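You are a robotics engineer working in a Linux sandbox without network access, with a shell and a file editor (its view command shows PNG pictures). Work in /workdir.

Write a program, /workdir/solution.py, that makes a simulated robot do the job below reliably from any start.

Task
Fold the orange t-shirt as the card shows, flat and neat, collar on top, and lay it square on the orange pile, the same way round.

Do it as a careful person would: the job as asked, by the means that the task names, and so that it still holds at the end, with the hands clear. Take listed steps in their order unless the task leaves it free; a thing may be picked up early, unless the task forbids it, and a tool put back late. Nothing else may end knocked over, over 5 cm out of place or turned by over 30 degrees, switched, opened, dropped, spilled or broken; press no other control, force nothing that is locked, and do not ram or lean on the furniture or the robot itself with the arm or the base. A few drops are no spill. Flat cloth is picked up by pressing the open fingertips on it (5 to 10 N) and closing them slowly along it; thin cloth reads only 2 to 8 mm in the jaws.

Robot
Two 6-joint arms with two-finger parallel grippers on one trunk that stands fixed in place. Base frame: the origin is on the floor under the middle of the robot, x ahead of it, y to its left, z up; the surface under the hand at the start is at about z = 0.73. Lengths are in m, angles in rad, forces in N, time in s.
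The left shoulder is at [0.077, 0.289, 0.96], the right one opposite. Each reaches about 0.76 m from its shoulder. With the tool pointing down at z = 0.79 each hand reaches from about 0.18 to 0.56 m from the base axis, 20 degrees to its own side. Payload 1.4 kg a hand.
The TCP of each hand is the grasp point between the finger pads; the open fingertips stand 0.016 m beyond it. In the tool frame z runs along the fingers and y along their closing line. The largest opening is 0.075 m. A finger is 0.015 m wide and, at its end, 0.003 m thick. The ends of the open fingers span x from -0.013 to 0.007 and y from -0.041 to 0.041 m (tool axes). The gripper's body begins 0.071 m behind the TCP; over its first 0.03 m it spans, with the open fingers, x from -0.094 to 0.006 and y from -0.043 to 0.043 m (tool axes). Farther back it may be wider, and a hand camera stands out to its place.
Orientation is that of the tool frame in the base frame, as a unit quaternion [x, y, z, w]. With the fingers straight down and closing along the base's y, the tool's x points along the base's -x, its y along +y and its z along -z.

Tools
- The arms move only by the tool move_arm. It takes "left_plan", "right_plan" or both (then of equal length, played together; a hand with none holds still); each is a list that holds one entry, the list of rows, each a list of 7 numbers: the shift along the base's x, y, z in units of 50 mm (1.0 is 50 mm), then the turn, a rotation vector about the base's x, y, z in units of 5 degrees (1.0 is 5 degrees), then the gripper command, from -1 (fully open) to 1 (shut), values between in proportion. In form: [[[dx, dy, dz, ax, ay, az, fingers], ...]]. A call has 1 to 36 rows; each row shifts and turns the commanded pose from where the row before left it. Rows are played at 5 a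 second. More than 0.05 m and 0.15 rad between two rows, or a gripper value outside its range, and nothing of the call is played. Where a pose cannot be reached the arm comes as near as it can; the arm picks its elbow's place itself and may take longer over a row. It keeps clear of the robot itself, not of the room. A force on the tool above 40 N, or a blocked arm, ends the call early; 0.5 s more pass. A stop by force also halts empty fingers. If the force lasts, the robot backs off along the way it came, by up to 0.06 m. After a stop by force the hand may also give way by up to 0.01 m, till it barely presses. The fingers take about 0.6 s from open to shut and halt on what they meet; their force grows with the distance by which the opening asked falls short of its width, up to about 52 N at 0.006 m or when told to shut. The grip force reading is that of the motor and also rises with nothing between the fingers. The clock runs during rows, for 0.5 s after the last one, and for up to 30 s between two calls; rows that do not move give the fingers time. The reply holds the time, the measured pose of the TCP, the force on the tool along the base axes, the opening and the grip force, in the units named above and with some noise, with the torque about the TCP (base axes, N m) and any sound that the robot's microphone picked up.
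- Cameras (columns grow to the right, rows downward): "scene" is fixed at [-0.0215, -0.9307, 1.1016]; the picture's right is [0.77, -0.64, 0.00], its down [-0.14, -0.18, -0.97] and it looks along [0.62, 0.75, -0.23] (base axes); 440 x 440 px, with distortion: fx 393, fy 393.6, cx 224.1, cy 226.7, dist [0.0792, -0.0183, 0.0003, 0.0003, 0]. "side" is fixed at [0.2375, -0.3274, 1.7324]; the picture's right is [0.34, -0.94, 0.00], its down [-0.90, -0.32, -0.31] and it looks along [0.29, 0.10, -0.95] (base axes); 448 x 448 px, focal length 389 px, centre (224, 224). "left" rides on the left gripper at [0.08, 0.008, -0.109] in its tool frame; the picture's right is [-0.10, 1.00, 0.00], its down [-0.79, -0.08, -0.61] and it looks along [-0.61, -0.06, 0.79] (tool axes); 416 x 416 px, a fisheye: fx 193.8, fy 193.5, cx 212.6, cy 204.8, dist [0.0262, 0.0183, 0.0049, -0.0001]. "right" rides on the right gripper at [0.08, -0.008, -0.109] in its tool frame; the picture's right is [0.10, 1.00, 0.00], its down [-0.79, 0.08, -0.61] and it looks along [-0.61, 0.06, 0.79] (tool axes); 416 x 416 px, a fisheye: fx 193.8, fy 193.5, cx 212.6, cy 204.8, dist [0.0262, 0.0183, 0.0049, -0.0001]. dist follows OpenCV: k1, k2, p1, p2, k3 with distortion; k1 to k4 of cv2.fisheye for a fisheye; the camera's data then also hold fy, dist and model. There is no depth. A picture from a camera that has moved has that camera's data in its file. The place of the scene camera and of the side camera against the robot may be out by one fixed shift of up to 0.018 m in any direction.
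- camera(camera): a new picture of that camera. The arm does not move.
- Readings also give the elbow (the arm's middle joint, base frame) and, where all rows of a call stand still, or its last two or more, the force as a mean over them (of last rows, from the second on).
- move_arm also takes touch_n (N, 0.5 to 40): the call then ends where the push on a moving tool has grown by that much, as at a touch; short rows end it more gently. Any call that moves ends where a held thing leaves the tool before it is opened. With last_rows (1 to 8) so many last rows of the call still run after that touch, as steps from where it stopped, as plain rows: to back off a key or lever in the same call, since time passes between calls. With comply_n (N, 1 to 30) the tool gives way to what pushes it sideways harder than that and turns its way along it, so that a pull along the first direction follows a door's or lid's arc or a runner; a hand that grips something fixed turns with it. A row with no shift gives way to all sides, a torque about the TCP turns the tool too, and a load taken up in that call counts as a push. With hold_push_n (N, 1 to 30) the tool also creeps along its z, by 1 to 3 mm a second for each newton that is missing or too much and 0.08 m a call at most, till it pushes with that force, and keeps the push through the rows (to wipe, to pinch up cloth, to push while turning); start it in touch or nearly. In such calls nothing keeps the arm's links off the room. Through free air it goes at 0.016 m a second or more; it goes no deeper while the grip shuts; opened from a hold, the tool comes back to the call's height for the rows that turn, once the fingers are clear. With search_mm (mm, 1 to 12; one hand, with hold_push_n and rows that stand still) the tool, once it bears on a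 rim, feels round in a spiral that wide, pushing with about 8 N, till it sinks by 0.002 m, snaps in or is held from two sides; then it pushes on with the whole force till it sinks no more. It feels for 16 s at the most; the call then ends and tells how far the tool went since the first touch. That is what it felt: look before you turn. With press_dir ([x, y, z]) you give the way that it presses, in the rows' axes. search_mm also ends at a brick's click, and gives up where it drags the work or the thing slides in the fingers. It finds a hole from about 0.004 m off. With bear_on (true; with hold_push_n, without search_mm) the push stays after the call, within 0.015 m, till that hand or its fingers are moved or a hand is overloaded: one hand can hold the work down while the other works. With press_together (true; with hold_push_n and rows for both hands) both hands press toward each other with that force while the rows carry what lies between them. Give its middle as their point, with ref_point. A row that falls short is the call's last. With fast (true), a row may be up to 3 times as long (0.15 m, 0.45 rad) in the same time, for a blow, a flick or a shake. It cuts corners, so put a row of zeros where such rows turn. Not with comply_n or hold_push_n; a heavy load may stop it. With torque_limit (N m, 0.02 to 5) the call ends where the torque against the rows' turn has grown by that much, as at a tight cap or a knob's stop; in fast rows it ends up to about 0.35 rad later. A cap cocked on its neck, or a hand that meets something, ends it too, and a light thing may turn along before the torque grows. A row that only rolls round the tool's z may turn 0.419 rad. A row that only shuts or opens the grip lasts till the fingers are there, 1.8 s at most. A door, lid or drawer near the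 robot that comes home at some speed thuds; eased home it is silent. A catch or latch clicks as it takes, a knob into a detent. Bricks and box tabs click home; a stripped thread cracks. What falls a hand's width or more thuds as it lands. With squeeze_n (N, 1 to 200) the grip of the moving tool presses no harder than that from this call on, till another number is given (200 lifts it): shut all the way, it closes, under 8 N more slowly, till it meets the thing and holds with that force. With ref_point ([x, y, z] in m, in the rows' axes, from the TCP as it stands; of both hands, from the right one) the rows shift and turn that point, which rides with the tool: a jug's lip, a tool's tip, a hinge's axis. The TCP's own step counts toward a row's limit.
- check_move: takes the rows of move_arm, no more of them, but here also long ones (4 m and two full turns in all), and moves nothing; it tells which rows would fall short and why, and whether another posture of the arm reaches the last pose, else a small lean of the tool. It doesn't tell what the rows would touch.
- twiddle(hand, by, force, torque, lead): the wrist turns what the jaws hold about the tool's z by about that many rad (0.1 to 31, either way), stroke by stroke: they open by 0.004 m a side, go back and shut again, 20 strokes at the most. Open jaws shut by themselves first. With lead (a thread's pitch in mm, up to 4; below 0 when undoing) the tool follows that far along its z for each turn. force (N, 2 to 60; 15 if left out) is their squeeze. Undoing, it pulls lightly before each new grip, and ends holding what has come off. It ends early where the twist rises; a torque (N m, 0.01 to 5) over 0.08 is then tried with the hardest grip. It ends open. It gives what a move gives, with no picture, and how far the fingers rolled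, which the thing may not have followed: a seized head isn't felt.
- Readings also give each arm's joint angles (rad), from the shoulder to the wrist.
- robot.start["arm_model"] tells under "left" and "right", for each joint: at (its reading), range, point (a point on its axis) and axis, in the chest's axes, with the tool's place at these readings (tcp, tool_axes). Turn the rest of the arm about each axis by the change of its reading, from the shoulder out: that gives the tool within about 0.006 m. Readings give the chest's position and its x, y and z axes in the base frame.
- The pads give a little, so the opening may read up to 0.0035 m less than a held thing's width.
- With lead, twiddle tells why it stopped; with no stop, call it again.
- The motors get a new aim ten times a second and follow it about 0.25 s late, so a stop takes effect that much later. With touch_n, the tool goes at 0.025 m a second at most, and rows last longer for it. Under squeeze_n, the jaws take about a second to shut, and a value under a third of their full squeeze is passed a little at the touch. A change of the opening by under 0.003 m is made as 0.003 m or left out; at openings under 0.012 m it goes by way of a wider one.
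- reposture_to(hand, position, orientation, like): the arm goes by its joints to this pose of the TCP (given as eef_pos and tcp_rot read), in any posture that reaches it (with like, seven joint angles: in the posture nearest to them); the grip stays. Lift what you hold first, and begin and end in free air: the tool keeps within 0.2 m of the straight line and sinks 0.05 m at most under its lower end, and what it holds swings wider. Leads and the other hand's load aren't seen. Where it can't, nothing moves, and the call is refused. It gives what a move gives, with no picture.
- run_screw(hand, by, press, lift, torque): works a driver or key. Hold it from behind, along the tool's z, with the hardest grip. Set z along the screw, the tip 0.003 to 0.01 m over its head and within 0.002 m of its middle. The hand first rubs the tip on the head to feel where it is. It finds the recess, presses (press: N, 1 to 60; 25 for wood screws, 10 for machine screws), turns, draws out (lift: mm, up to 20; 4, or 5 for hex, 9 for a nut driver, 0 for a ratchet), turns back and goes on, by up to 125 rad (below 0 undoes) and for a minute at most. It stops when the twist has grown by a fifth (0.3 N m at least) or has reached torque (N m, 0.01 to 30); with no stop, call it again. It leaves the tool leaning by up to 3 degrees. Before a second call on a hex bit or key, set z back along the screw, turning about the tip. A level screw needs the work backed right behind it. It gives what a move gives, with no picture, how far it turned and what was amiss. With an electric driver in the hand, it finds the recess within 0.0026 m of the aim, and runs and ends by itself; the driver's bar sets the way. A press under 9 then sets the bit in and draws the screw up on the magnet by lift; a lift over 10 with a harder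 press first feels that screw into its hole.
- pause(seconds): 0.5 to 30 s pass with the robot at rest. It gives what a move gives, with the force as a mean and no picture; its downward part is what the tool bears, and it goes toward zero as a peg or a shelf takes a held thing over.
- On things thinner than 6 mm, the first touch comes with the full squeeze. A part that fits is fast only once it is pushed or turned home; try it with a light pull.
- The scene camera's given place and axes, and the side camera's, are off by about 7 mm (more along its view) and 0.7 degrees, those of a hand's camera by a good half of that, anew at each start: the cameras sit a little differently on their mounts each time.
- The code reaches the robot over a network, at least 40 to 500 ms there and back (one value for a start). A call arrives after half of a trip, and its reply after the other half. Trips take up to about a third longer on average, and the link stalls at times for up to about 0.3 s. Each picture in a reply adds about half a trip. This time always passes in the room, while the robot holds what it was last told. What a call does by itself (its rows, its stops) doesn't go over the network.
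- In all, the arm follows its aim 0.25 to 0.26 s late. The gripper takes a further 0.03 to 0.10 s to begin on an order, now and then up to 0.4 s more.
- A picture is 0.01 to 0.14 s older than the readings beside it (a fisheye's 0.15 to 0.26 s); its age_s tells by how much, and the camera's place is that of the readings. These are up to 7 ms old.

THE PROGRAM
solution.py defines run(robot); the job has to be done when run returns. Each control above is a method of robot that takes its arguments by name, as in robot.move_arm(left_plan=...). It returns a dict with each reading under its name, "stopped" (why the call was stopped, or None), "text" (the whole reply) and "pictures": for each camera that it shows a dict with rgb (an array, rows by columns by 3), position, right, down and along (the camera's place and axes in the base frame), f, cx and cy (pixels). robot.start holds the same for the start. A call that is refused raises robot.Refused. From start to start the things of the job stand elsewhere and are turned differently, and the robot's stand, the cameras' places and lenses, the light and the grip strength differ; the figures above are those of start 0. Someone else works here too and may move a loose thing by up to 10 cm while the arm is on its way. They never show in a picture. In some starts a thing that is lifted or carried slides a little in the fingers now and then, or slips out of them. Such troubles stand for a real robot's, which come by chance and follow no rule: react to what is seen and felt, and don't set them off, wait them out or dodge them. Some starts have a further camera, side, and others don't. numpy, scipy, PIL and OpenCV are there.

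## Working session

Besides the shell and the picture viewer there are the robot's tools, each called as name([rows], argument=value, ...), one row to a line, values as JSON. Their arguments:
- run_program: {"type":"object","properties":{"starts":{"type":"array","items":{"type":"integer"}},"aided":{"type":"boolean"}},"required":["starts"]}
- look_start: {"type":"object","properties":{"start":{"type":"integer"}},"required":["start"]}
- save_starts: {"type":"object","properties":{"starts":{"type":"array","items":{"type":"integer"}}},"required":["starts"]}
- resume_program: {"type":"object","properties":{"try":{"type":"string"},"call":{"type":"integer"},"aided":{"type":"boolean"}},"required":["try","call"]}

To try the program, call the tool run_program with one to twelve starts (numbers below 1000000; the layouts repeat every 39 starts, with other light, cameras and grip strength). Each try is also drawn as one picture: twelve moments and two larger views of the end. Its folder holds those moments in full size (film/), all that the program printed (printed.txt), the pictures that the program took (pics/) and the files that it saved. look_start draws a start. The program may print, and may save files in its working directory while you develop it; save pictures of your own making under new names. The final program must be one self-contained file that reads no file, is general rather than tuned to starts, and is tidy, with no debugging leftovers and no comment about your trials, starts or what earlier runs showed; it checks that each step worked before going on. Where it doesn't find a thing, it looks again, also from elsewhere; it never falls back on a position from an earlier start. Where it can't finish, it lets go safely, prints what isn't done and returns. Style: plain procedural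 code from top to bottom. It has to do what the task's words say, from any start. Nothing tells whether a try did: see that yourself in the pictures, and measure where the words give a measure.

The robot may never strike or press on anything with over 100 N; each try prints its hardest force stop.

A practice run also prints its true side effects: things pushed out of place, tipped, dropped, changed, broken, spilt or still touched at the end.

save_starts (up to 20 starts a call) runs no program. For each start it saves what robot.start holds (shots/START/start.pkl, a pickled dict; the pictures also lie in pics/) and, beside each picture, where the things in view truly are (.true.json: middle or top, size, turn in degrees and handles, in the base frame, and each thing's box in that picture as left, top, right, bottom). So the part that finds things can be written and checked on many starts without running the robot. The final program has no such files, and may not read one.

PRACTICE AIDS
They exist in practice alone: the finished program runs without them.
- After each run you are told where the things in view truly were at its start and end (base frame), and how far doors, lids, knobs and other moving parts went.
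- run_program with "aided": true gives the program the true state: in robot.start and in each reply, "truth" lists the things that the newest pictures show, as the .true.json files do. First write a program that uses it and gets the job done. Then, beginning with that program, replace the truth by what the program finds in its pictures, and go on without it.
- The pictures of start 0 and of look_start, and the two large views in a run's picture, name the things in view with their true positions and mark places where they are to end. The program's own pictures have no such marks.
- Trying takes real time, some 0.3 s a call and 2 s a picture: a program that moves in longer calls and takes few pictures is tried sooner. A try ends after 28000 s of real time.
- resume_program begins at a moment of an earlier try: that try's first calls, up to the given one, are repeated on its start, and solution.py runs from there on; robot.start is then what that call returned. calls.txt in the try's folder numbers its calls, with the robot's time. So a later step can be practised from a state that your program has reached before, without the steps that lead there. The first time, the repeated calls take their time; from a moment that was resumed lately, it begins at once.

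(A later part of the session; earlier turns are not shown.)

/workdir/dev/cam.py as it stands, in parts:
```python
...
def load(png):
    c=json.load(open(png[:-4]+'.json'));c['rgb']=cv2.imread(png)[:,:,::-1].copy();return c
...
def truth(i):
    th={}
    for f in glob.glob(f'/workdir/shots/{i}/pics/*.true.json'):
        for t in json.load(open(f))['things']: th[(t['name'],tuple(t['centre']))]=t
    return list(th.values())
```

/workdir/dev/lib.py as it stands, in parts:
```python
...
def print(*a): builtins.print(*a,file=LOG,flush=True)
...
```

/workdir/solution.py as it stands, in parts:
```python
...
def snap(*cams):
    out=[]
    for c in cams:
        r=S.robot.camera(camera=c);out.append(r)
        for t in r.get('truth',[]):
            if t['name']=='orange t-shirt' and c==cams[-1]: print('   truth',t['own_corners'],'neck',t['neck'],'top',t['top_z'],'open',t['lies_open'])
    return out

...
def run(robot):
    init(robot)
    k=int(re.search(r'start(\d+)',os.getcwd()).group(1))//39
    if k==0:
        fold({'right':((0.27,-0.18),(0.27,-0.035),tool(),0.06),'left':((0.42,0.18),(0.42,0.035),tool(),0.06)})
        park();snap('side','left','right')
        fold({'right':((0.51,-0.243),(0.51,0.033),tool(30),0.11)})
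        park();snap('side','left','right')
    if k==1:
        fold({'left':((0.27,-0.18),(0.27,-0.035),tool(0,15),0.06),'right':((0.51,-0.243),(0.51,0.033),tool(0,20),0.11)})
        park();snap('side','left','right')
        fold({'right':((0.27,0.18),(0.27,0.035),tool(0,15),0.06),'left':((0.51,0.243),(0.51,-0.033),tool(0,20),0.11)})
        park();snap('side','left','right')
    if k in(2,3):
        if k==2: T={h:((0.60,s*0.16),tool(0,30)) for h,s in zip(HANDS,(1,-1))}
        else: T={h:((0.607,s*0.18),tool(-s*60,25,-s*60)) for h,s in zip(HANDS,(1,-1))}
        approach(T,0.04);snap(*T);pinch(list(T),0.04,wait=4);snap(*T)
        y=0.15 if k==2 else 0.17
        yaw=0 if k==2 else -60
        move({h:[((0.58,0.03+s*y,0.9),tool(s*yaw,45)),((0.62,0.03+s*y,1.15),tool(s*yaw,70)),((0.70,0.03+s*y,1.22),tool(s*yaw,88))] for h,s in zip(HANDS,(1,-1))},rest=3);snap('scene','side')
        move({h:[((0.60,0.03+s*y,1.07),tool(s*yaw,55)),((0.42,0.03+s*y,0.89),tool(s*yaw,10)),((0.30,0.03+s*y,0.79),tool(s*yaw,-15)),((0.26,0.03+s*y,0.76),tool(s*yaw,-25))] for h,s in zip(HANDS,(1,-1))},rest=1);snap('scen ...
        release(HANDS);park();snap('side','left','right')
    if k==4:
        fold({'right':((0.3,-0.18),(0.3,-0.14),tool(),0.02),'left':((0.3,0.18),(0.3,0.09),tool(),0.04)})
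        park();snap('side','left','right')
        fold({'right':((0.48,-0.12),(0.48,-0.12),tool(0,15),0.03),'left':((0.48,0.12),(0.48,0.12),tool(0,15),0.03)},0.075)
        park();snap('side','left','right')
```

View /tmp/s.png

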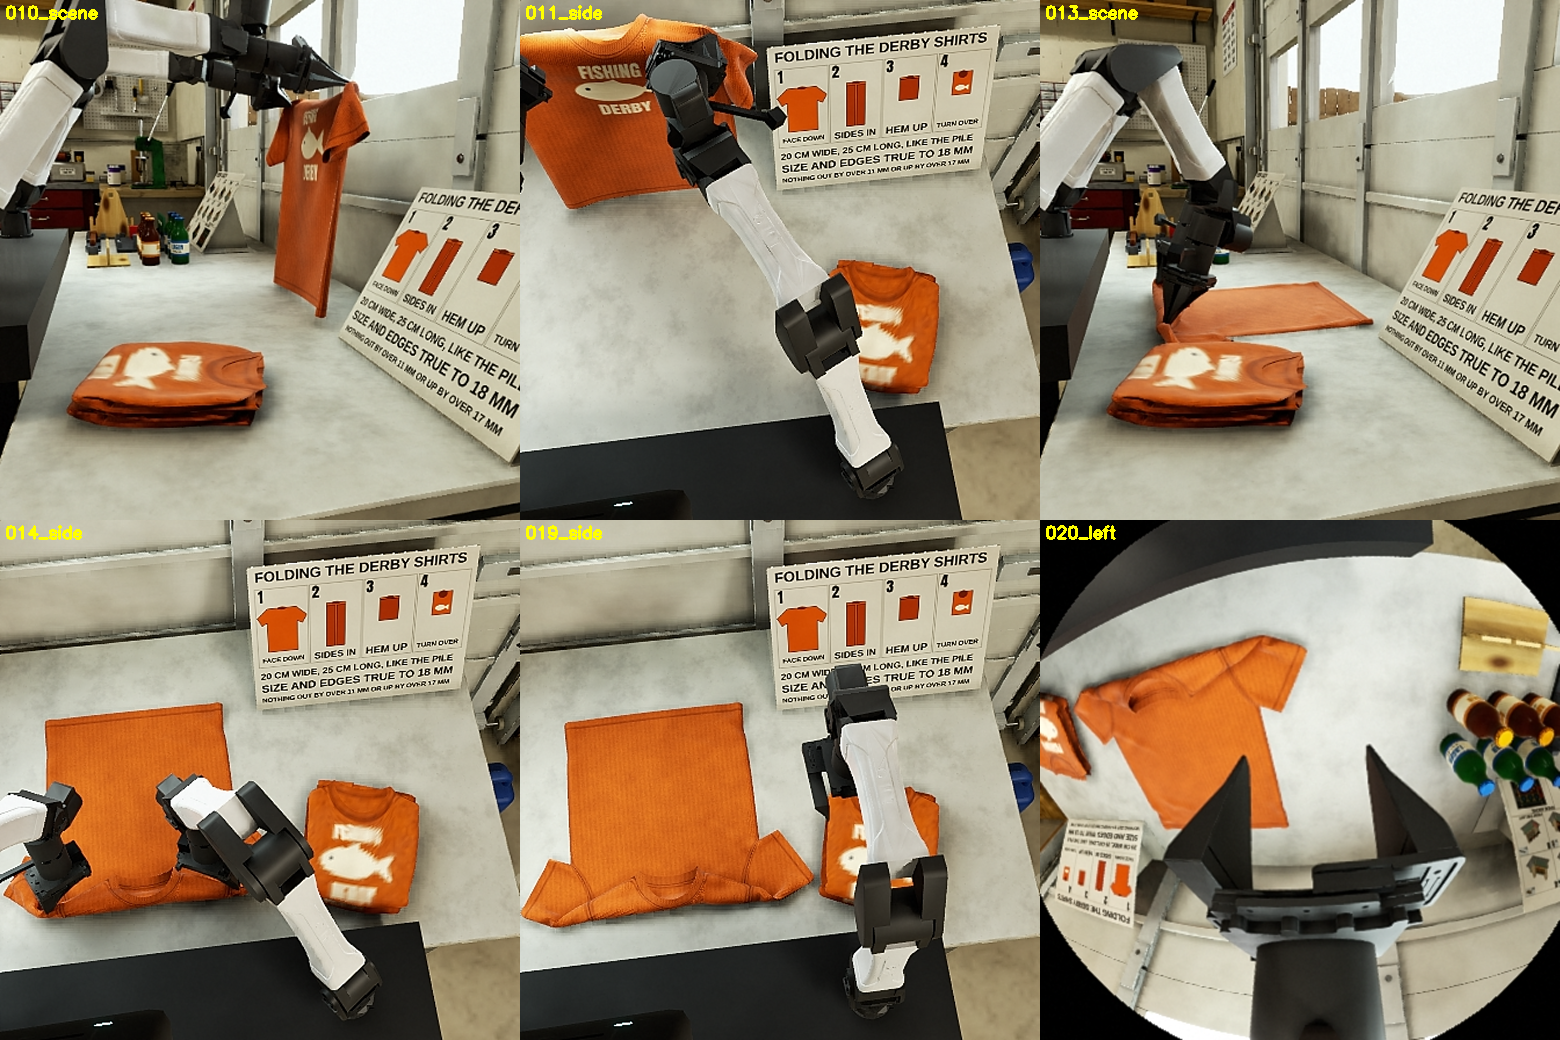

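```bash
mkdir -p /workdir/src; cd /workdir/src; cat > a_core.py <<'E'
"""Fold the orange t-shirt as the card shows and lay it on the orange pile."""
from types import SimpleNamespace

import cv2
import numpy as np
from scipy.ndimage import distance_transform_edt, map_coordinates
from scipy.optimize import least_squares
from scipy.spatial.transform import Rotation as Rot

HANDS = ('left', 'right')
SIDE = {'left': 1, 'right': -1}
UP = np.array([0.0, 0.0, 1.0])
TABLE = 0.73
CLOTH = 0.003

# The arm: link lengths, and the wrist's centre and the fingertips in the tool frame.
SHOULDER_OUT, UPPER_ARM, FOREARM, WRIST_LINK, ELBOW_OFFSET = 0.02, 0.264, 0.2524, 0.074, 0.24
WRIST = np.array([-0.044, 0.0, -0.1666])
TIP = np.array([0.003, 0.0, 0.016])
OPEN_TIPS = np.array([[0.006, -0.0393, 0.016], [0.006, 0.0393, 0.016]])
WIDEST = 0.075

# Half of the flat shirt's outline: along it from the middle of the hem, and across it.
HALF = [(0, 0.182), (0.297, 0.182), (0.281, 0.218), (0.383, 0.279), (0.455, 0.155),
        (0.487, 0.072), (0.5, 0.058), (0.488, 0.04)]
OUTLINE = np.array(HALF + [(0.484, 0)] + [(x, -y) for x, y in HALF[::-1]])

# An arm's error: six joint offsets, four joints' sag per N m, a shift, and its camera's mount.
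ERROR_MEAN = np.r_[np.zeros(6), 0.002, -0.0065, 0.0125, 0.01, np.zeros(9)]
ERROR_SPREAD = np.r_[[0.04] * 6, 0.003, 0.003, 0.006, 0.01, [0.008] * 3, [0.003] * 3, [0.006] * 3]

S = SimpleNamespace()


class Failed(Exception):
    """A step did not work and cannot be made good."""


# ---------------------------------------------------------------- the arms

def unit(v):
    return np.asarray(v, float) / max(np.linalg.norm(v), 1e-9)


def turn(rotvec):
    return Rot.from_rotvec(rotvec).as_matrix()


def rotvec(matrix):
    return Rot.from_matrix(matrix).as_rotvec()


def tool(yaw=0.0, tilt=0.0, toward=0.0):
    """Fingers down and closing along y, turned by yaw, then tilted to point toward a bearing (degrees)."""
    a = np.radians(toward)
    lean = turn(np.radians(tilt) * np.array([np.sin(a), -np.cos(a), 0]))
    return lean @ turn(np.radians(yaw) * UP) @ np.diag([-1.0, 1.0, -1.0])


def bearing(hand, point):
    """The direction from the arm's base to a point, in degrees."""
    d = np.asarray(point)[:2] - S.base[hand][:2]
    return np.degrees(np.arctan2(d[1], d[0]))


def chain(hand, p, R):
    """The joints' places and axes at a TCP pose, and the room left to the arm's limits (m)."""
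    wrist = p + R @ WRIST
    out = unit((wrist - S.base[hand]) * [1, 1, 0])
    pitch = np.cross(UP, out)
    link = unit(R[:, 2] - (R[:, 2] @ pitch) * pitch)
    shoulder = S.base[hand] + SHOULDER_OUT * out
    fourth = wrist - WRIST_LINK * link
    d = fourth - shoulder
    span = np.linalg.norm(d)
    cosine = (UPPER_ARM ** 2 + span ** 2 - FOREARM ** 2) / (2 * UPPER_ARM * span)
    rise = np.arctan2(d[2], d @ out) + np.arccos(np.clip(cosine, -1, 1))
    elbow = shoulder + UPPER_ARM * (np.cos(rise) * out + np.sin(rise) * UP)
    fore = unit(fourth - elbow)
    bend = np.arctan2(np.cross(fore, link) @ pitch, fore @ link) - ELBOW_OFFSET
    across = np.cross(pitch, link)
    roll = np.arccos(np.clip(R[:, 0] @ across, -1, 1))
    room = min(UPPER_ARM + FOREARM - span, 0.15 * (1.536 - abs(bend)), 0.15 * (2.059 - roll))
    points = np.array([S.base[hand], shoulder, elbow, fourth, wrist, wrist])
    return points, np.array([UP, pitch, pitch, pitch, across, R[:, 2]]), room


def error_basis(hand, p, R):
    """How each of the arm's errors shifts and turns the tool at this pose (6 x 13)."""
    points, axes, _ = chain(hand, p, R)
    twists = np.hstack([np.cross(axes, p - points), axes])
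    centres = np.array([(points[1] + points[2]) / 2, (points[2] + points[3]) / 2, points[4],
                        p + R @ [-0.04, 0, -0.08]])
    weights = -9.81 * np.outer([1.3, 1.0, 0.85, 0.7], UP)
    loads = [np.cross(centres[j - 1:] - points[j], weights[j - 1:]).sum(0) @ axes[j] for j in range(1, 5)]
    return np.vstack([twists, twists[1:5] * np.array(loads)[:, None], np.eye(3, 6)]).T


def true_pose(hand, p, R):
    """Where the fingertips really are when the TCP reads p, R."""
    e = error_basis(hand, p, R) @ S.error[hand][:13]
    R = turn(e[3:]) @ R
    return p + e[:3] + R @ TIP, R


def read_pose(hand, tip, R):
    """What the TCP has to read for the fingertips to be at tip, R."""
    p, Q = np.asarray(tip, float) - R @ TIP, R
    for _ in range(3):
        e = error_basis(hand, p, Q) @ S.error[hand][:13]
        p, Q = np.asarray(tip) - R @ TIP - e[:3], turn(-e[3:]) @ R
    return p, Q


def room(hand, tip, R):
    return chain(hand, *read_pose(hand, tip, R))[2]


def reading(hand):
    return np.array(S.now[hand + '_eef_pos']), Rot.from_quat(S.now[hand + '_tcp_rot']).as_matrix()


def where(hand):
    return true_pose(hand, *reading(hand))


def width(hand):
    return S.now[hand + '_grip_width']


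def begin(robot):
    S.robot, S.now = robot, robot.start
    S.base, S.mount, S.error, S.aim, S.opening = {}, {}, {}, {}, {}
    for hand in HANDS:
        model, picture = robot.start['arm_model'][hand], robot.start['pictures'][hand]
        S.base[hand] = np.array([*model['point'][0][:2], model['point'][1][2]]) + robot.start['chest position']
        p, R = reading(hand)
        S.mount[hand] = R.T @ (picture['position'] - p), R.T @ camera_axes(picture)
        S.error[hand] = ERROR_MEAN * 0
        S.aim[hand] = p, R
        S.opening[hand] = WIDEST


def play(steps, **options):
    """Send each hand's list of (TCP place, orientation, opening) as rows; tell whether all were played."""
    rows = {}
    for hand, poses in steps.items():
        rows[hand] = []
        for p, R, opening in poses:
            shift, spin = p - S.aim[hand][0], rotvec(R @ S.aim[hand][1].T)
            rows[hand].append([*map(float, shift / 0.05), *map(float, np.degrees(spin) / 5),
                               float(np.clip(1 - 2 * opening / WIDEST, -1, 1))])
            S.aim[hand], S.opening[hand] = (p, R), opening
    for first in range(0, len(next(iter(rows.values()))), 36):
        S.now = S.robot.move_arm(**{hand + '_plan': [r[first:first + 36]] for hand, r in rows.items()}, **options)
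        trace(steps)
        if S.now['stopped']:
            for hand in steps:
                S.aim[hand] = reading(hand)
            return False
    return True


def move(paths, speed=0.22, rest=0, **options):
    """Lead the fingertips through waypoints (place, orientation, opening); None keeps what is."""
    at = {hand: (*true_pose(hand, *S.aim[hand]), S.opening[hand]) for hand in paths}
    steps = {hand: [] for hand in paths}
    for k in range(len(next(iter(paths.values())))):
        to = {}
        for hand, path in paths.items():
            given = tuple(path[k]) + (None,) * (3 - len(path[k]))
            to[hand] = tuple(old if new is None else np.asarray(new, float) for old, new in zip(at[hand], given))
        spin = {hand: rotvec(to[hand][1] @ at[hand][1].T) for hand in paths}
        count = int(np.ceil(max(max(np.linalg.norm(to[hand][0] - at[hand][0]) / (0.2 * speed),
                                    np.linalg.norm(spin[hand]) / 0.135, 1) for hand in paths)))
        for hand in paths:
            (p0, R0, w0), (p1, _, w1) = at[hand], to[hand]
            for t in np.arange(1, count + 1) / count:
                pose = read_pose(hand, p0 + t * (p1 - p0), turn(t * spin[hand]) @ R0)
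                steps[hand].append((*pose, float(w0 + t * (w1 - w0))))
        at = to
    for hand in paths:
        steps[hand] += steps[hand][-1:] * rest
    return play(steps, **options)


def settle(targets, tolerance=0.002, tries=3):
    """Work off what the soft joints leave between the fingertips and their targets."""
    for _ in range(tries):
        steps = {}
        for hand, (tip, R) in targets.items():
            (p, Q), (p_now, Q_now) = read_pose(hand, tip, R), reading(hand)
            miss, spin = p - p_now, rotvec(Q @ Q_now.T)
            if np.linalg.norm(miss) > tolerance:
                miss *= min(1, 0.03 / np.linalg.norm(miss))
                spin *= min(1, 0.1 / max(np.linalg.norm(spin), 1e-9))
                steps[hand] = [(S.aim[hand][0] + miss, turn(spin) @ S.aim[hand][1], S.opening[hand])] * 2
        if not steps:
            return
        play(steps)


# ---------------------------------------------------------------- the cameras

def camera_axes(picture):
    return np.array([picture['right'], picture['down'], picture['along']]).T


def lens_angle(picture, t):
    k = picture['dist']
    return 1 + t ** 2 * (k[0] + t ** 2 * (k[1] + t ** 2 * (k[2] + t ** 2 * k[3])))


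def rays(picture, pixels):
    """Directions in the camera's frame through the pixels of a hand's fisheye."""
    d = (np.asarray(pixels, float) - [picture['cx'], picture['cy']]) / [picture['f'], picture['fy']]
    r = np.maximum(np.linalg.norm(d, axis=-1), 1e-9)
    t = r.copy()
    for _ in range(15):
        t = r / lens_angle(picture, t)
    return np.concatenate([d * (np.sin(t) / r)[..., None], np.cos(t)[..., None]], -1)


def pixels(picture, d):
    """Pixels of directions in the camera's frame."""
    r = np.maximum(np.hypot(d[..., 0], d[..., 1]), 1e-9)
    t = np.minimum(np.arctan2(r, d[..., 2]), 1.7)
    scale = (t * lens_angle(picture, t) / r)[..., None]
    return d[..., :2] * scale * [picture['f'], picture['fy']] + [picture['cx'], picture['cy']]


def orange(rgb):
    """How orange each pixel is: 0 for the table, 1 for cloth."""
    r, g, b = np.moveaxis(rgb.astype(np.float32), -1, 0)
    return np.clip(np.minimum.reduce([((r - b) / (r + 8) - 0.25) / 0.5, (r - 35) / 30, (r / (g + 1) - 1.0) / 0.3]), 0, 1)


def make_view(hand, picture):
    """A hand's picture with its cloth, what the robot hides of the table, and the cloth's rim."""
    rgb = picture['rgb']
    cloth = orange(rgb)
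    rows, columns = np.indices(cloth.shape)
    hidden = ((rgb.max(-1) < 75) & (cloth < 0.3)).astype(np.uint8)
    hidden = cv2.dilate(cv2.morphologyEx(hidden, cv2.MORPH_OPEN, np.ones((2, 2))), np.ones((7, 7))) > 0
    hidden |= np.hypot(columns - picture['cx'], rows - picture['cy']) > 1.11 * picture['f']
    hidden[:3] = hidden[-3:] = hidden[:, :3] = hidden[:, -3:] = True
    fine = (cv2.resize(cloth, None, fx=4, fy=4, interpolation=cv2.INTER_LINEAR) > 0.5).astype(np.uint8)
    contours = cv2.findContours(fine, cv2.RETR_EXTERNAL, cv2.CHAIN_APPROX_NONE)[0]
    rim = np.vstack([np.zeros((0, 2))] + [(c[::8, 0] + 0.5) / 4 for c in contours if cv2.contourArea(c) > 16 * 60])
    rim = rim[~hidden[rim[:, 1].astype(int), rim[:, 0].astype(int)]]
    R = camera_axes(picture) @ S.mount[hand][1].T
    R = Rot.from_matrix(R).as_matrix()
    p = picture['position'] - R @ S.mount[hand][0]
    return SimpleNamespace(hand=hand, picture=picture, cloth=cloth, hidden=hidden, rim=rays(picture, rim),
                           p=p, R=R, basis=error_basis(hand, p, R))


def take(*hands):
    return [make_view(hand, S.robot.camera(camera=hand)['pictures'][hand]) for hand in hands]


def mount(hand, error):
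    return S.mount[hand][0] + error[13:16], turn(error[16:19]) @ S.mount[hand][1]


def eye(view, error=None):
    """The true place and axes of the camera that took a view."""
    error = S.error[view.hand] if error is None else error
    e = view.basis @ error[:13]
    R = turn(e[3:]) @ view.R
    place, axes = mount(view.hand, error)
    return view.p + e[:3] + R @ place, R @ axes


def on_plane(place, directions, z):
    """Where rays meet a level plane, and how many radians of the view a metre there fills."""
    down = np.maximum(-directions[:, 2], 0.05)
    distance = (place[2] - z) / down
    return place[:2] + directions[:, :2] * distance[:, None], np.minimum(1, 1.5 * down) / distance


def rim_points(view, z=TABLE + CLOTH):
    place, axes = eye(view)
    return on_plane(place, view.rim @ axes.T, z)


def sample(view, image, points):
    """An image of the view looked up at points of the room (rows x columns x 3)."""
    place, axes = eye(view)
    uv = pixels(view.picture, (points - place) @ axes).astype(np.float32) - 0.5
    return cv2.remap(image, uv[..., 0], uv[..., 1], cv2.INTER_LINEAR, borderMode=cv2.BORDER_REPLICATE)


def plan_view(views, xy, z=TABLE + CLOTH):
    """For a grid of points on a level plane: how orange the views show them, and whether any shows them."""
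    points = np.concatenate([xy, np.full(xy.shape[:2] + (1,), z)], -1)
    total, weight = np.zeros(xy.shape[:2]), np.zeros(xy.shape[:2])
    for view in views:
        d = points - eye(view)[0]
        w = (1 - sample(view, view.hidden.astype(np.float32), points)) * (d[..., 2] / (d ** 2).sum(-1)) ** 4
        total += w * sample(view, view.cloth, points)
        weight += w
    return total / np.maximum(weight, 1e-9), weight > 1e-3


def grid(x0, x1, y0, y1, step):
    return np.stack(np.meshgrid(np.arange(x0, x1, step), np.arange(y0, y1, step), indexing='ij'), -1)


# ---------------------------------------------------------------- the flat shirt, and the arms' errors

def spin2(angle):
    return np.array([[np.cos(angle), -np.sin(angle)], [np.sin(angle), np.cos(angle)]])


def placed(frame, local):
    """Points of a frame (x, y, angle) on the table, in the base frame."""
    return np.asarray(local, float) @ spin2(frame[2]).T + frame[:2]


def local_to(frame, points):
    return (np.asarray(points, float) - frame[:2]) @ spin2(frame[2])


def outline_distance(points):
    """Signed distance of points in the shirt's frame from its flat outline."""
    step, corner = 0.0005, np.array([-0.15, -0.4])
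    if not hasattr(S, 'outline_field'):
        inside = np.zeros((1600, 1600), np.uint8)
        cv2.fillPoly(inside, [np.round((OUTLINE - corner) / step)[:, ::-1].astype(np.int32)], 1)
        S.outline_field = (distance_transform_edt(1 - inside) - distance_transform_edt(inside)) * step
    return map_coordinates(S.outline_field, ((points - corner) / step).T, order=1, mode='nearest')


def spot_shirt(views, angles):
    """The frame in which the flat outline best covers the orange in the views, and the share that it covers."""
    step = 0.01
    xy = grid(-0.3, 1.2, -0.9, 0.9, step)
    cloth, seen = plan_view(views, xy)
    evidence = np.where(seen, 2 * cloth - 1, 0).astype(np.float32)
    middle = np.array([0.27, 0])
    best = (-np.inf, None)
    for angle in angles:
        patch = grid(-0.4, 0.4001, -0.4, 0.4001, step)
        d = outline_distance(patch.reshape(-1, 2) @ spin2(angle) + middle).reshape(patch.shape[:2])
        template = np.where(d < 0, 1, np.where(d < 0.04, -1, 0)).astype(np.float32)
        score = cv2.matchTemplate(evidence, template, cv2.TM_CCORR) / np.abs(template).sum()
        i, j = np.unravel_index(score.argmax(), score.shape)
        if score[i, j] > best[0]:
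            best = score[i, j], np.r_[xy[i + 40, j + 40] - spin2(angle) @ middle, angle]
    return best[1], best[0]


def find_fingertips(view):
    """The pixels of the two open fingertips in a view."""
    place, axes = S.mount[view.hand]
    found = []
    for u, v in np.round(pixels(view.picture, (OPEN_TIPS - place) @ axes)).astype(int):
        window = cv2.resize(view.picture['rgb'][v - 20:v + 20, u - 20:u + 20], None, fx=4, fy=4,
                            interpolation=cv2.INTER_CUBIC).max(-1).astype(float)
        dark = window < 0.5 * (np.percentile(window, 3) + np.percentile(window, 40))
        labels = cv2.connectedComponents(dark.astype(np.uint8))[1]
        rows, columns = np.nonzero(labels == np.bincount(np.r_[0, labels[-1][labels[-1] > 0]]).argmax())
        found.append(np.array([columns[rows <= rows.min() + 3].mean() + 0.5, rows.min()]) / 4 + [u - 20, v - 20])
    return np.array(found)


def calibrate(views, frame):
    """Fit both arms' errors and the shirt's frame so that all views agree on its outline; return frame and misses."""
    tips = {hand: np.median([find_fingertips(v) for v in views if v.hand == hand], 0) for hand in HANDS}
    lens = {v.hand: v.picture for v in views}
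    size = len(ERROR_MEAN)

    def errors(x):
        return dict(zip(HANDS, ERROR_MEAN + x[3:].reshape(2, size) * ERROR_SPREAD))

    def misses(x, rims):
        error, out = errors(x), []
        for view, rim in zip(views, rims):
            place, axes = eye(view, error[view.hand])
            points, fill = on_plane(place, rim @ axes.T, TABLE + CLOTH)
            out.append(outline_distance(local_to(frame + 0.02 * x[:3], points)) * fill * 0.3)
        return out

    def residuals(x, rims, scale):
        miss = np.concatenate(misses(x, rims))
        out = [np.sign(miss) * np.sqrt(np.log1p((miss / scale) ** 2)) * scale / 0.004, x[3:]]
        for hand, error in errors(x).items():
            place, axes = mount(hand, error)
            out.append((pixels(lens[hand], (OPEN_TIPS - place) @ axes) - tips[hand]).ravel() / 0.5)
        return np.concatenate(out)

    x = np.zeros(3 + 2 * size)
    for gate, scale, stride in ((0.06, 0.015, 4), (0.025, 0.005, 3), (0.01, 0.002, 2)):
        rims = [v.rim[np.abs(m) < gate][::stride] for v, m in zip(views, misses(x, [v.rim for v in views]))]
        x = least_squares(residuals, x, args=(rims, scale), max_nfev=12, diff_step=None).x
    S.error = errors(x)
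    all_misses = [np.abs(m) for m in misses(x, [v.rim for v in views])]
    return frame + 0.02 * x[:3], [np.median(m[m < 0.03]) if (m < 0.03).sum() > 20 else np.nan for m in all_misses]
E
cat > /workdir/dev/off.py <<'E'
"""offline access to the solution's functions"""
import sys,os,glob,pickle,json,types,numpy as np,cv2
np.set_printoptions(precision=4,suppress=True,linewidth=220)
sys.path.insert(0,'/workdir/dev')
def loadsrc(files=None):
    m=types.ModuleType('sol');m.trace=lambda *a:None
    for f in files or sorted(glob.glob('/workdir/src/*.py')): exec(compile(open(f).read(),f,'exec'),m.__dict__)
    m.trace=lambda *a:None
    return m
def start(i): return pickle.load(open(f'/workdir/shots/{i}/start.pkl','rb'))
def fake(s): return types.SimpleNamespace(start=s)
E
cat > /workdir/dev/t_cal.py <<'E'
from off import *
import time,cam,kin
m=loadsrc()
for i in (5,14,16):
    s=start(i);m.begin(fake(s))
    for h in m.HANDS:
        pts,ax,room=m.chain(h,*m.reading(h))
        if i==5: print(np.round(pts-[0,0,.96],4).tolist(),room,'\n',s['arm_model'][h]['point'])
    t=[t for t in cam.truth(i) if t['name']=='orange t-shirt'][0];o=np.mean(t['own_corners'][:2],0)[:2]
    log=pickle.load(open(f'/workdir/runs/004_start{i}/cal.pkl','rb'))
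    t0=time.time()
    V=[m.make_view(h,r['pictures'][h]) for h,r in log];t1=time.time()
    fr,sc=m.spot_shirt(V[:2],np.radians(np.arange(-180,180,6)));t2=time.time()
    fr2,ms=m.calibrate(V,fr);t3=time.time()
    print(i,o,fr,sc,fr2,'times',t1-t0,t2-t1,t3-t2)
    print(np.round(np.array(ms)*1e3,1))
    for h in m.HANDS: print(np.round((m.S.error[h]-m.ERROR_MEAN)/m.ERROR_SPREAD,1))
E
cd /workdir/dev; python3 t_cal.py
```

```text
[[0.06, 0.3001, -0.0001], [0.0781, 0.2915, -0.0001], [0.1009, 0.2807, 0.2627], [0.3287, 0.1727, 0.2759], [0.329, 0.1725, 0.2019], [0.329, 0.1725, 0.2019]] 0.023737106285440346 
 [[0.06, 0.3, -0.0409], [0.0781, 0.2914, 0.0], [0.0781, 0.2914, 0.0], [0.101, 0.2806, 0.2628], [0.3286, 0.1727, 0.2755], [0.3646, 0.1556, 0.2017], [0.3291, 0.1724, 0.1662]]
[[0.06, -0.2999, -0.0001], [0.0763, -0.2883, -0.0001], [0.1602, -0.2284, 0.2429], [0.365, -0.0822, 0.2231], [0.3654, -0.0819, 0.1491], [0.3654, -0.0819, 0.1491]] 0.04350299708744969 
 [[0.06, -0.3, -0.0409], [0.0763, -0.2884, 0.0], [0.0763, -0.2884, 0.0], [0.1602, -0.2283, 0.243], [0.3648, -0.0822, 0.2227], [0.3974, -0.0589, 0.149], [0.3655, -0.0818, 0.1134]]
5 [0.174 0.05 ] [0.19 0.05 0.  ] 0.69095844 [ 0.1528  0.0458 -0.0127] times 0.40320301055908203 0.34024524688720703 3.3812263011932373
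[1.1 0.8 0.7 0.7 1.2 0.6 2.4 2.  0.5 1.6 1.3 2.  1.  1.4 1.1 1.  2.9 1.1 1.5 1.9 1.5 1.  0.9 1.3 1.  0.7 0.9 1.2 2.3 1.5 1.6 0.5 1.3 2.4 1.2 1.1]
[-0.2 -1.   1.4  0.9  0.6 -1.3  0.   0.1  0.2  0.1 -0.2  0.6 -0.2  1.   0.4 -1.8  1.  -1.3 -0.4]
[-0.3 -0.5  0.9  2.1 -0.5 -1.4 -0.1  0.5  0.2 -0.1  0.2 -0.6 -0.4 -0.2 -0.4  0.4 -0.2 -1.4 -0.6]
14 [0.174 0.   ] [0.16 0.   0.  ] 0.7146847 [0.1795 0.0005 0.0074] times 0.36624789237976074 0.08614802360534668 3.10310435295105
[1.1 1.2 0.6 0.6 1.  1.7 2.7 2.7 0.5 1.5 1.1 1.2 1.1 1.4 1.2 1.  2.6 1.3 1.3 2.3 1.1 1.1 1.5 1.6 0.9 0.8 3.4 1.2 1.8 1.4 1.7 1.  1.2 1.3 1.1 1.9]
[ 0.2 -1.3  1.1 -0.7  0.1 -1.   0.3  0.2  0.5 -0.3  0.2  0.4 -0.4  2.9  0.2 -1.   1.  -1.   0.3]
[ 0.5 -1.5  0.8 -1.1  0.4  0.6  0.3  0.2  0.2 -0.1 -0.2 -0.4 -0.8 -0.6 -1.3  0.2  1.2 -1.3 -0.3]
16 [ 0.224 -0.05 ] [ 0.2315 -0.0518 -0.1047] 0.62258595 [ 0.2069 -0.0445  0.0338] times 0.33024168014526367 0.07789134979248047 3.305799722671509
[0.7 1.1 0.8 0.7 0.7 0.7 1.9 2.1 0.8 1.5 1.  1.6 1.1 1.2 1.4 1.  4.5 1.2 1.6 2.3 1.4 1.5 0.8 0.9 1.2 0.8 1.8 4.  1.7 2.1 1.  1.  1.2 1.4 1.2 1.4]
[ 1.1 -0.4  0.8  3.4  0.5 -0.4 -0.1  0.6  1.1  0.1  1.   0.5 -0.4  0.1  0.8  0.   0.8 -1.8  0.5]
[ 0.8 -0.6  0.7  0.  -0.4  1.  -0.2  0.6 -0.2 -0.3 -1.  -0.5 -0.2  2.3  0.7 -1.4 -0.6 -1.8  0.5]
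```

```bash
cd /workdir/src; python3 - <<'E'
s=open('a_core.py').read()
s=s.replace('''def error_basis(hand, p, R):
    """How each of the arm's errors shifts and turns the tool at this pose (6 x 13)."""
''','''def joint_basis(hand, p, R):
    """How each joint's offset and sag shifts and turns the tool at this pose (6 x 10)."""
''')
s=s.replace('''    return np.vstack([twists, twists[1:5] * np.array(loads)[:, None], np.eye(3, 6)]).T
''','''    return np.vstack([twists, twists[1:5] * np.array(loads)[:, None]]).T


def error_basis(hand, p, R):
    """The same, with shifts counted from the middle of the work, and a free shift (6 x 13)."""
    return np.hstack([joint_basis(hand, p, R) - S.middle[hand], np.eye(6, 3)])
''')
s=s.replace('''    S.base, S.mount, S.error, S.aim, S.opening = {}, {}, {}, {}, {}''','''    S.base, S.middle, S.mount, S.error, S.aim, S.opening = {}, {}, {}, {}, {}, {}''')
s=s.replace('''        p, R = reading(hand)
        S.mount''','''        S.middle[hand] = joint_basis(hand, np.array([0.35, 0.15 * SIDE[hand], 0.85]), tool())
        S.middle[hand][3:] = 0
        p, R = reading(hand)
        S.mount''')
s=s.replace("[0.04] * 6, 0.003, 0.003, 0.006, 0.01, [0.008] * 3","[0.045] * 6, 0.003, 0.003, 0.006, 0.01, [0.006] * 3")
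open('a_core.py','w').write(s)
E
cd ../dev; python3 t_cal.py | tail -12
```

```text
5 [0.174 0.05 ] [0.19 0.05 0.  ] 0.69095844 [ 0.172   0.0522 -0.0076] times 0.4059772491455078 0.3217337131500244 3.108722448348999
[1.1 0.8 0.7 0.7 1.2 0.7 2.4 1.9 0.5 1.6 1.3 2.1 1.  1.4 1.1 1.  2.8 1.1 1.5 1.9 1.4 1.  0.9 1.3 1.  0.7 0.9 1.2 2.3 1.5 1.6 0.5 1.3 2.5 1.2 1.1]
[-0.1 -0.9  1.3  0.9  0.5 -1.2  0.   0.   0.2  0.1 -0.1  1.7  0.3  1.   0.4 -1.8  1.  -1.3 -0.4]
[-0.2 -0.5  0.8  1.9 -0.5 -1.3 -0.1  0.4  0.3 -0.1  0.1 -1.7  0.1 -0.2 -0.4  0.4 -0.3 -1.4 -0.6]
14 [0.174 0.   ] [0.16 0.   0.  ] 0.7146847 [ 0.1725 -0.0022  0.001 ] times 0.3272988796234131 0.08725690841674805 3.226513385772705
[1.1 1.3 0.6 0.6 1.  1.7 2.7 2.6 0.5 1.5 1.1 1.2 1.  1.4 1.2 1.  2.5 1.3 1.3 2.3 1.1 1.1 1.5 1.7 0.9 0.8 3.4 1.2 1.8 1.4 1.7 1.  1.2 1.3 1.1 1.8]
[-0.  -1.2  1.  -0.6  0.1 -0.9  0.3  0.2  0.5 -0.3 -0.1 -0.4  0.2  2.9  0.2 -1.   1.  -1.   0.3]
[ 0.3 -1.4  0.7 -1.   0.3  0.6  0.3  0.1  0.2 -0.1  0.1  0.4  0.3 -0.6 -1.3  0.2  1.2 -1.3 -0.3]
16 [ 0.224 -0.05 ] [ 0.2315 -0.0518 -0.1047] 0.62258595 [ 0.2221 -0.0586  0.0004] times 0.34977126121520996 0.07912921905517578 3.3701629638671875
[0.7 1.2 0.8 0.7 0.7 0.7 1.8 2.2 0.8 1.5 1.  1.6 1.1 1.2 1.4 1.  4.4 1.2 1.6 2.3 1.5 1.5 0.8 0.9 1.2 0.8 1.7 4.1 1.7 2.1 1.  1.  1.2 1.4 1.2 1.4]
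[ 0.2 -0.4  0.8  3.1  0.4 -0.4 -0.2  0.6  1.2  0.1  0.3  1.6  0.1  0.1  0.8  0.   0.8 -1.8  0.5]
[-0.1 -0.5  0.6  0.  -0.3  0.9 -0.2  0.6 -0.2 -0.3 -0.3 -1.6  0.4  2.3  0.7 -1.4 -0.6 -1.8  0.4]
```

```bash
cd /workdir/src; sed -i 's/0.006, 0.01, \[0.006\] \* 3/0.006, 0.01, 0.005, 0.009, 0.006/' a_core.py; cat > b_hands.py <<'E'


# ---------------------------------------------------------------- looking and handling

def at_height(xy, z):
    return np.array([xy[0], xy[1], z])


def reach_tool(hand, tip, yaw=0.0, toward=None, least=0.0, most=45.0):
    """The least tilted orientation in which the hand reaches a place with room to spare."""
    toward = bearing(hand, tip) if toward is None else toward
    options = [tool(yaw, tilt, toward) for tilt in np.arange(least, most + 1, 2.5)]
    rooms = np.array([room(hand, tip, R) for R in options])
    return options[int(np.argmax(rooms >= min(0.02, rooms.max() - 0.002)))]


def survey():
    """Look at the flat shirt from many postures and learn the arms' errors from its outline."""
    move({hand: [((0.34, 0.17 * SIDE[hand], 1.0), tool(), WIDEST)] for hand in HANDS}, rest=2)
    views = take(*HANDS)
    frame, cover = spot_shirt(views, np.radians(np.arange(-180, 180, 6)))
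    middle = np.clip(placed(frame, [0.25, 0])[1], -0.1, 0.1)
    for x, y, z, yaw, tilt, toward in ((0.33, 0.16, 0.87, -95, 0, 0), (0.44, 0.24, 0.88, -45, 0, 0),
                                      (0.58, 0.13, 0.86, -15, 35, -15), (0.58, 0.17, 1.08, 0, 45, -10),
                                      (0.43, 0.16, 0.86, 45, 12, -20), (0.31, 0.12, 0.84, 0, 0, 0),
                                      (0.36, 0.26, 0.95, 10, -15, 0)):
        move({hand: [((x, middle + s * y, z), tool(s * yaw, tilt, s * toward))] for hand, s in SIDE.items()}, rest=2)
        views += take(*HANDS)
    frame, misses = calibrate(views, frame)
    note('survey', frame, cover, np.round(np.array(misses) * 1e3, 1), *[S.error[h] for h in HANDS])
    return frame, views


def park():
    move({hand: [(where(hand)[0] * [1, 1, 0] + max(where(hand)[0][2], 0.84) * UP,),
                 ((0.36, 0.24 * s, 0.98), tool(), WIDEST)] for hand, s in SIDE.items()}, speed=0.24, rest=2)
E
cat > /workdir/dev/harness.py <<'E'


# ---- dev harness
import os,re,time,pickle,builtins
np.set_printoptions(precision=4,suppress=True,linewidth=220)
LOG=open('log.txt','w');T0=time.time()
_m=re.search(r'start(\d+)',os.getcwd());START=int(_m.group(1)) if _m else -1
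def note(*a): builtins.print(*a,file=LOG,flush=True)
def trace(steps):
    r=S.now;notes=[l[:200] for l in r['text'].split('\n') if 'reach' in l or 'sound' in l.lower() or 'short' in l]
    note('  t=%.1f w=%.0f'%(r['time'],time.time()-T0),*['%s %s off%s F%s w%.4f'%(h[0],where(h)[0],np.round((S.aim[h][0]-reading(h)[0])*1e3).astype(int),np.round(r[h+'_force']).astype(int),r[h+'_grip_width']) for h in steps],r['stopped'] or '',*notes)
NPIC=[0]
def save(name,im):
    NPIC[0]+=1;cv2.imwrite('v%02d_%s.jpg'%(NPIC[0],name),im[:,:,::-1],[1,92])
def composite(views,z=TABLE+CLOTH,x=(0.1,0.8),y=(-0.6,0.5),res=0.0015,marks=()):
    xy=grid(x[0],x[1],y[0],y[1],res)[::-1,::-1];P=np.concatenate([xy,np.full(xy.shape[:2]+(1,),z)],-1)
    tot=np.zeros(xy.shape[:2]+(3,));W=np.zeros(xy.shape[:2])
    for v in views:
        d=P-eye(v)[0];w=(1.0001-sample(v,v.hidden.astype(np.float32),P))*(d[...,2]/(d**2).sum(-1))**8
        tot+=w[...,None]*sample(v,v.picture['rgb'],P);W+=w
    im=(tot/W[...,None]).astype(np.uint8).copy();o=im.copy()
    px=lambda p:(int(round((xy[0,0,1]-p[1])/res)),int(round((xy[0,0,0]-p[0])/res)))
    for g in np.arange(-1,1,0.1):
        cv2.line(o,px((g,1)),px((g,-1)),(0,255,255),1);cv2.line(o,px((0,g)),px((1,g)),(0,255,255),1)
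    im=cv2.addWeighted(im,0.8,o,0.2,0)
    for g in np.arange(-1,1,0.1):
        cv2.putText(im,'%.1f'%g,(2,px((g,0))[1]),0,0.4,(0,0,255),1);cv2.putText(im,'%.1f'%g,(px((0,g))[0],12),0,0.4,(0,0,255),1)
    for m in marks:
        m=np.atleast_2d(m)
        if len(m)==1: cv2.circle(im,px(m[0]),3,(0,255,0),1)
        else: cv2.polylines(im,[np.array([px(p) for p in m])],True,(0,0,255),1)
    return im
def snap(name,*cams):
    for c in cams:
        try: r=S.robot.camera(camera=c)
        except Exception as e: continue
        save(name+'_'+c,r['pictures'][c]['rgb'])
    truth(r)
def truth(r):
    for t in r.get('truth',[]):
        if t['name']=='orange t-shirt': note('   truth',t['own_corners'],'neck',t['neck'],'top',t['top_z'],'open',t['lies_open'],{k:v for k,v in t.items() if k not in('name','centre','corners','own_corners','neck','top_z','lies_open','box')})
def overview(name,**k):
    park();V=take(*HANDS);save(name,composite(V,**k));return V
E
cat > /workdir/dev/build.sh <<'E'
#!/bin/bash
# usage: build.sh experiment.py
cd /workdir; cat src/*.py dev/harness.py dev/$1 > solution.py; python3 -c "import ast;ast.parse(open('/workdir/solution.py').read())"
E
chmod +x /workdir/dev/build.sh
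cat > /workdir/dev/e2.py <<'E'
def pinch(G,w,mode,depth=0.01,n=7):
    move({h:[(at_height(p,0.80),R,w),(at_height(p,0.748),)] for h,(p,R) in G.items()},rest=1)
    settle({h:(at_height(p,0.748),R) for h,(p,R) in G.items()},tries=1)
    def rows(dz,ws):
        return {h:[(S.aim[h][0]+dz*UP,S.aim[h][1],x) for x in ws] for h in G}
    if mode=='pos':
        play(rows(-0.015-depth,[w]*2))
        play(rows(0,list(np.linspace(w,0,n+1)[1:])+[0]))
    else:
        play(rows(-0.013,[w]))
        try: play(rows(0,[w]*3+list(np.linspace(w,0,n+1)[1:])+[0]),hold_push_n=6,press_dir=[0,0,-1])
        except Exception as e: note('refused',e);play(rows(-0.012,[w]*2+list(np.linspace(w,0,n+1)[1:])+[0]))
    for h in G: S.aim[h]=reading(h) if mode!='pos' else S.aim[h]
    note('PINCH',mode,depth,w,[(h,where(h)[0][:2]-G[h][0],width(h)) for h in G])
def plate():
    p,R=reading('left')
    for y in (0.12,0.22):
      for yaw,tilt,toward in [(0,0,0),(0,-15,0),(0,-30,0),(0,-40,0),(0,20,0),(0,40,0)]+[(yw,t,tw) for yw in (-100,-60,60,90) for t,tw in((0,0),(-20,0),(30,-90),(50,-90))]:
        Q=tool(yaw,tilt,toward);a=np.array([0.42,y,0.745])-Q@TIP
        rows=[[*((a-p)/0.05),*(np.degrees(rotvec(Q@R.T))/5),-0.2]]+[[-0.2,0,0,0,0,0,-0.2]]*28
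        r=S.robot.check_move(left_plan=[[[float(v) for v in x] for x in rows]])
        note('CHK',y,yaw,tilt,toward,r['text'][:260].replace('\n',' '))
def run(robot):
    begin(robot)
    if START==0: plate()
    frame,views=survey();truth(robot.start)
    save('start',composite(views,marks=[placed(frame,OUTLINE)]))
    P={0:('pos',0.008,0.006,0.035),39:('pos',0.015,0.006,0.035),16:('push',0,0.006,0.035),8:('pos',0.012,-0.008,0.045),47:('pos',0.012,0.006,0.05),55:('pos',0.012,0.003,0.025)}
    if START in P:
        mode,depth,o,w=P[START]
        for name,x,y in(('hem',0.010,0.182),('sleeve',0.375,0.274),('shoulder',0.437,0.186)):
            G={}
            for h,s in SIDE.items():
                p=placed(frame,[x,s*(y-o-w/2)])
                G[h]=(p,tool(0,-20,0) if name=='hem' else reach_tool(h,at_height(p,0.735),toward=0))
            pinch(G,w,mode,depth)
            move({h:[(at_height(G[h][0],0.785),)] for h in G},rest=1);note('LIFT',name,[width(h) for h in G]);snap(name,'left','right')
            move({h:[(at_height(G[h][0],0.738),),(None,None,w),(None,),(at_height(G[h][0],0.83),)] for h in G},speed=0.15)
        overview('end',marks=[placed(frame,OUTLINE)])
        return
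    y,yaw_end,tilt_end,toward_end={4:(0.105,0,0,0),6:(0.145,0,0,0),9:(0.105,-90,40,-90),12:(0.145,-90,40,-90),14:(0.125,70,0,0),15:(0.125,0,35,0)}[START]
    G={}
    for h,s in SIDE.items():
        p=placed(frame,[0.455+(0.155-y)*0.385-0.013,s*y]);yw=s*10
        G[h]=(p,reach_tool(h,at_height(p,0.735),yaw=0,toward=0))
    pinch(G,0.035,'pos',0.012)
    c=frame[1]+0.04;yy=y-0.008;L=0.455
    def wp(x,z,R): return {h:((x,c+s*yy,z),R(s)) for h,s in SIDE.items()}
    def seq(*W): return {h:[w[h] for w in W] for h in HANDS}
    move(seq(wp(0.60,0.90,lambda s:tool(0,50)),wp(0.63,1.12,lambda s:tool(0,75)),wp(0.70,0.73+L+0.02,lambda s:tool(0,88))),rest=3);snap('hang','scene','side')
    xe=0.33 if START==15 else 0.27
    move(seq(wp(0.67,1.14,lambda s:tool(0,80)),wp(0.56,1.02,lambda s:tool(0,70)),wp(0.42,0.87,lambda s:tool(s*yaw_end/2,(50+tilt_end)/2,s*toward_end/2)),
       wp(xe+0.04,0.785,lambda s:tool(s*yaw_end,tilt_end,s*toward_end)),wp(xe,0.752,lambda s:None)),speed=0.18,rest=1);snap('laid','scene','side')
    move({h:[(None,None,0.03),(None,),(None,),(where(h)[0]+[0,0,0.08],)] for h in HANDS},speed=0.15)
    overview('end');snap('end','side')
E
/workdir/dev/build.sh e2.py
```

```text
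(no output)
```

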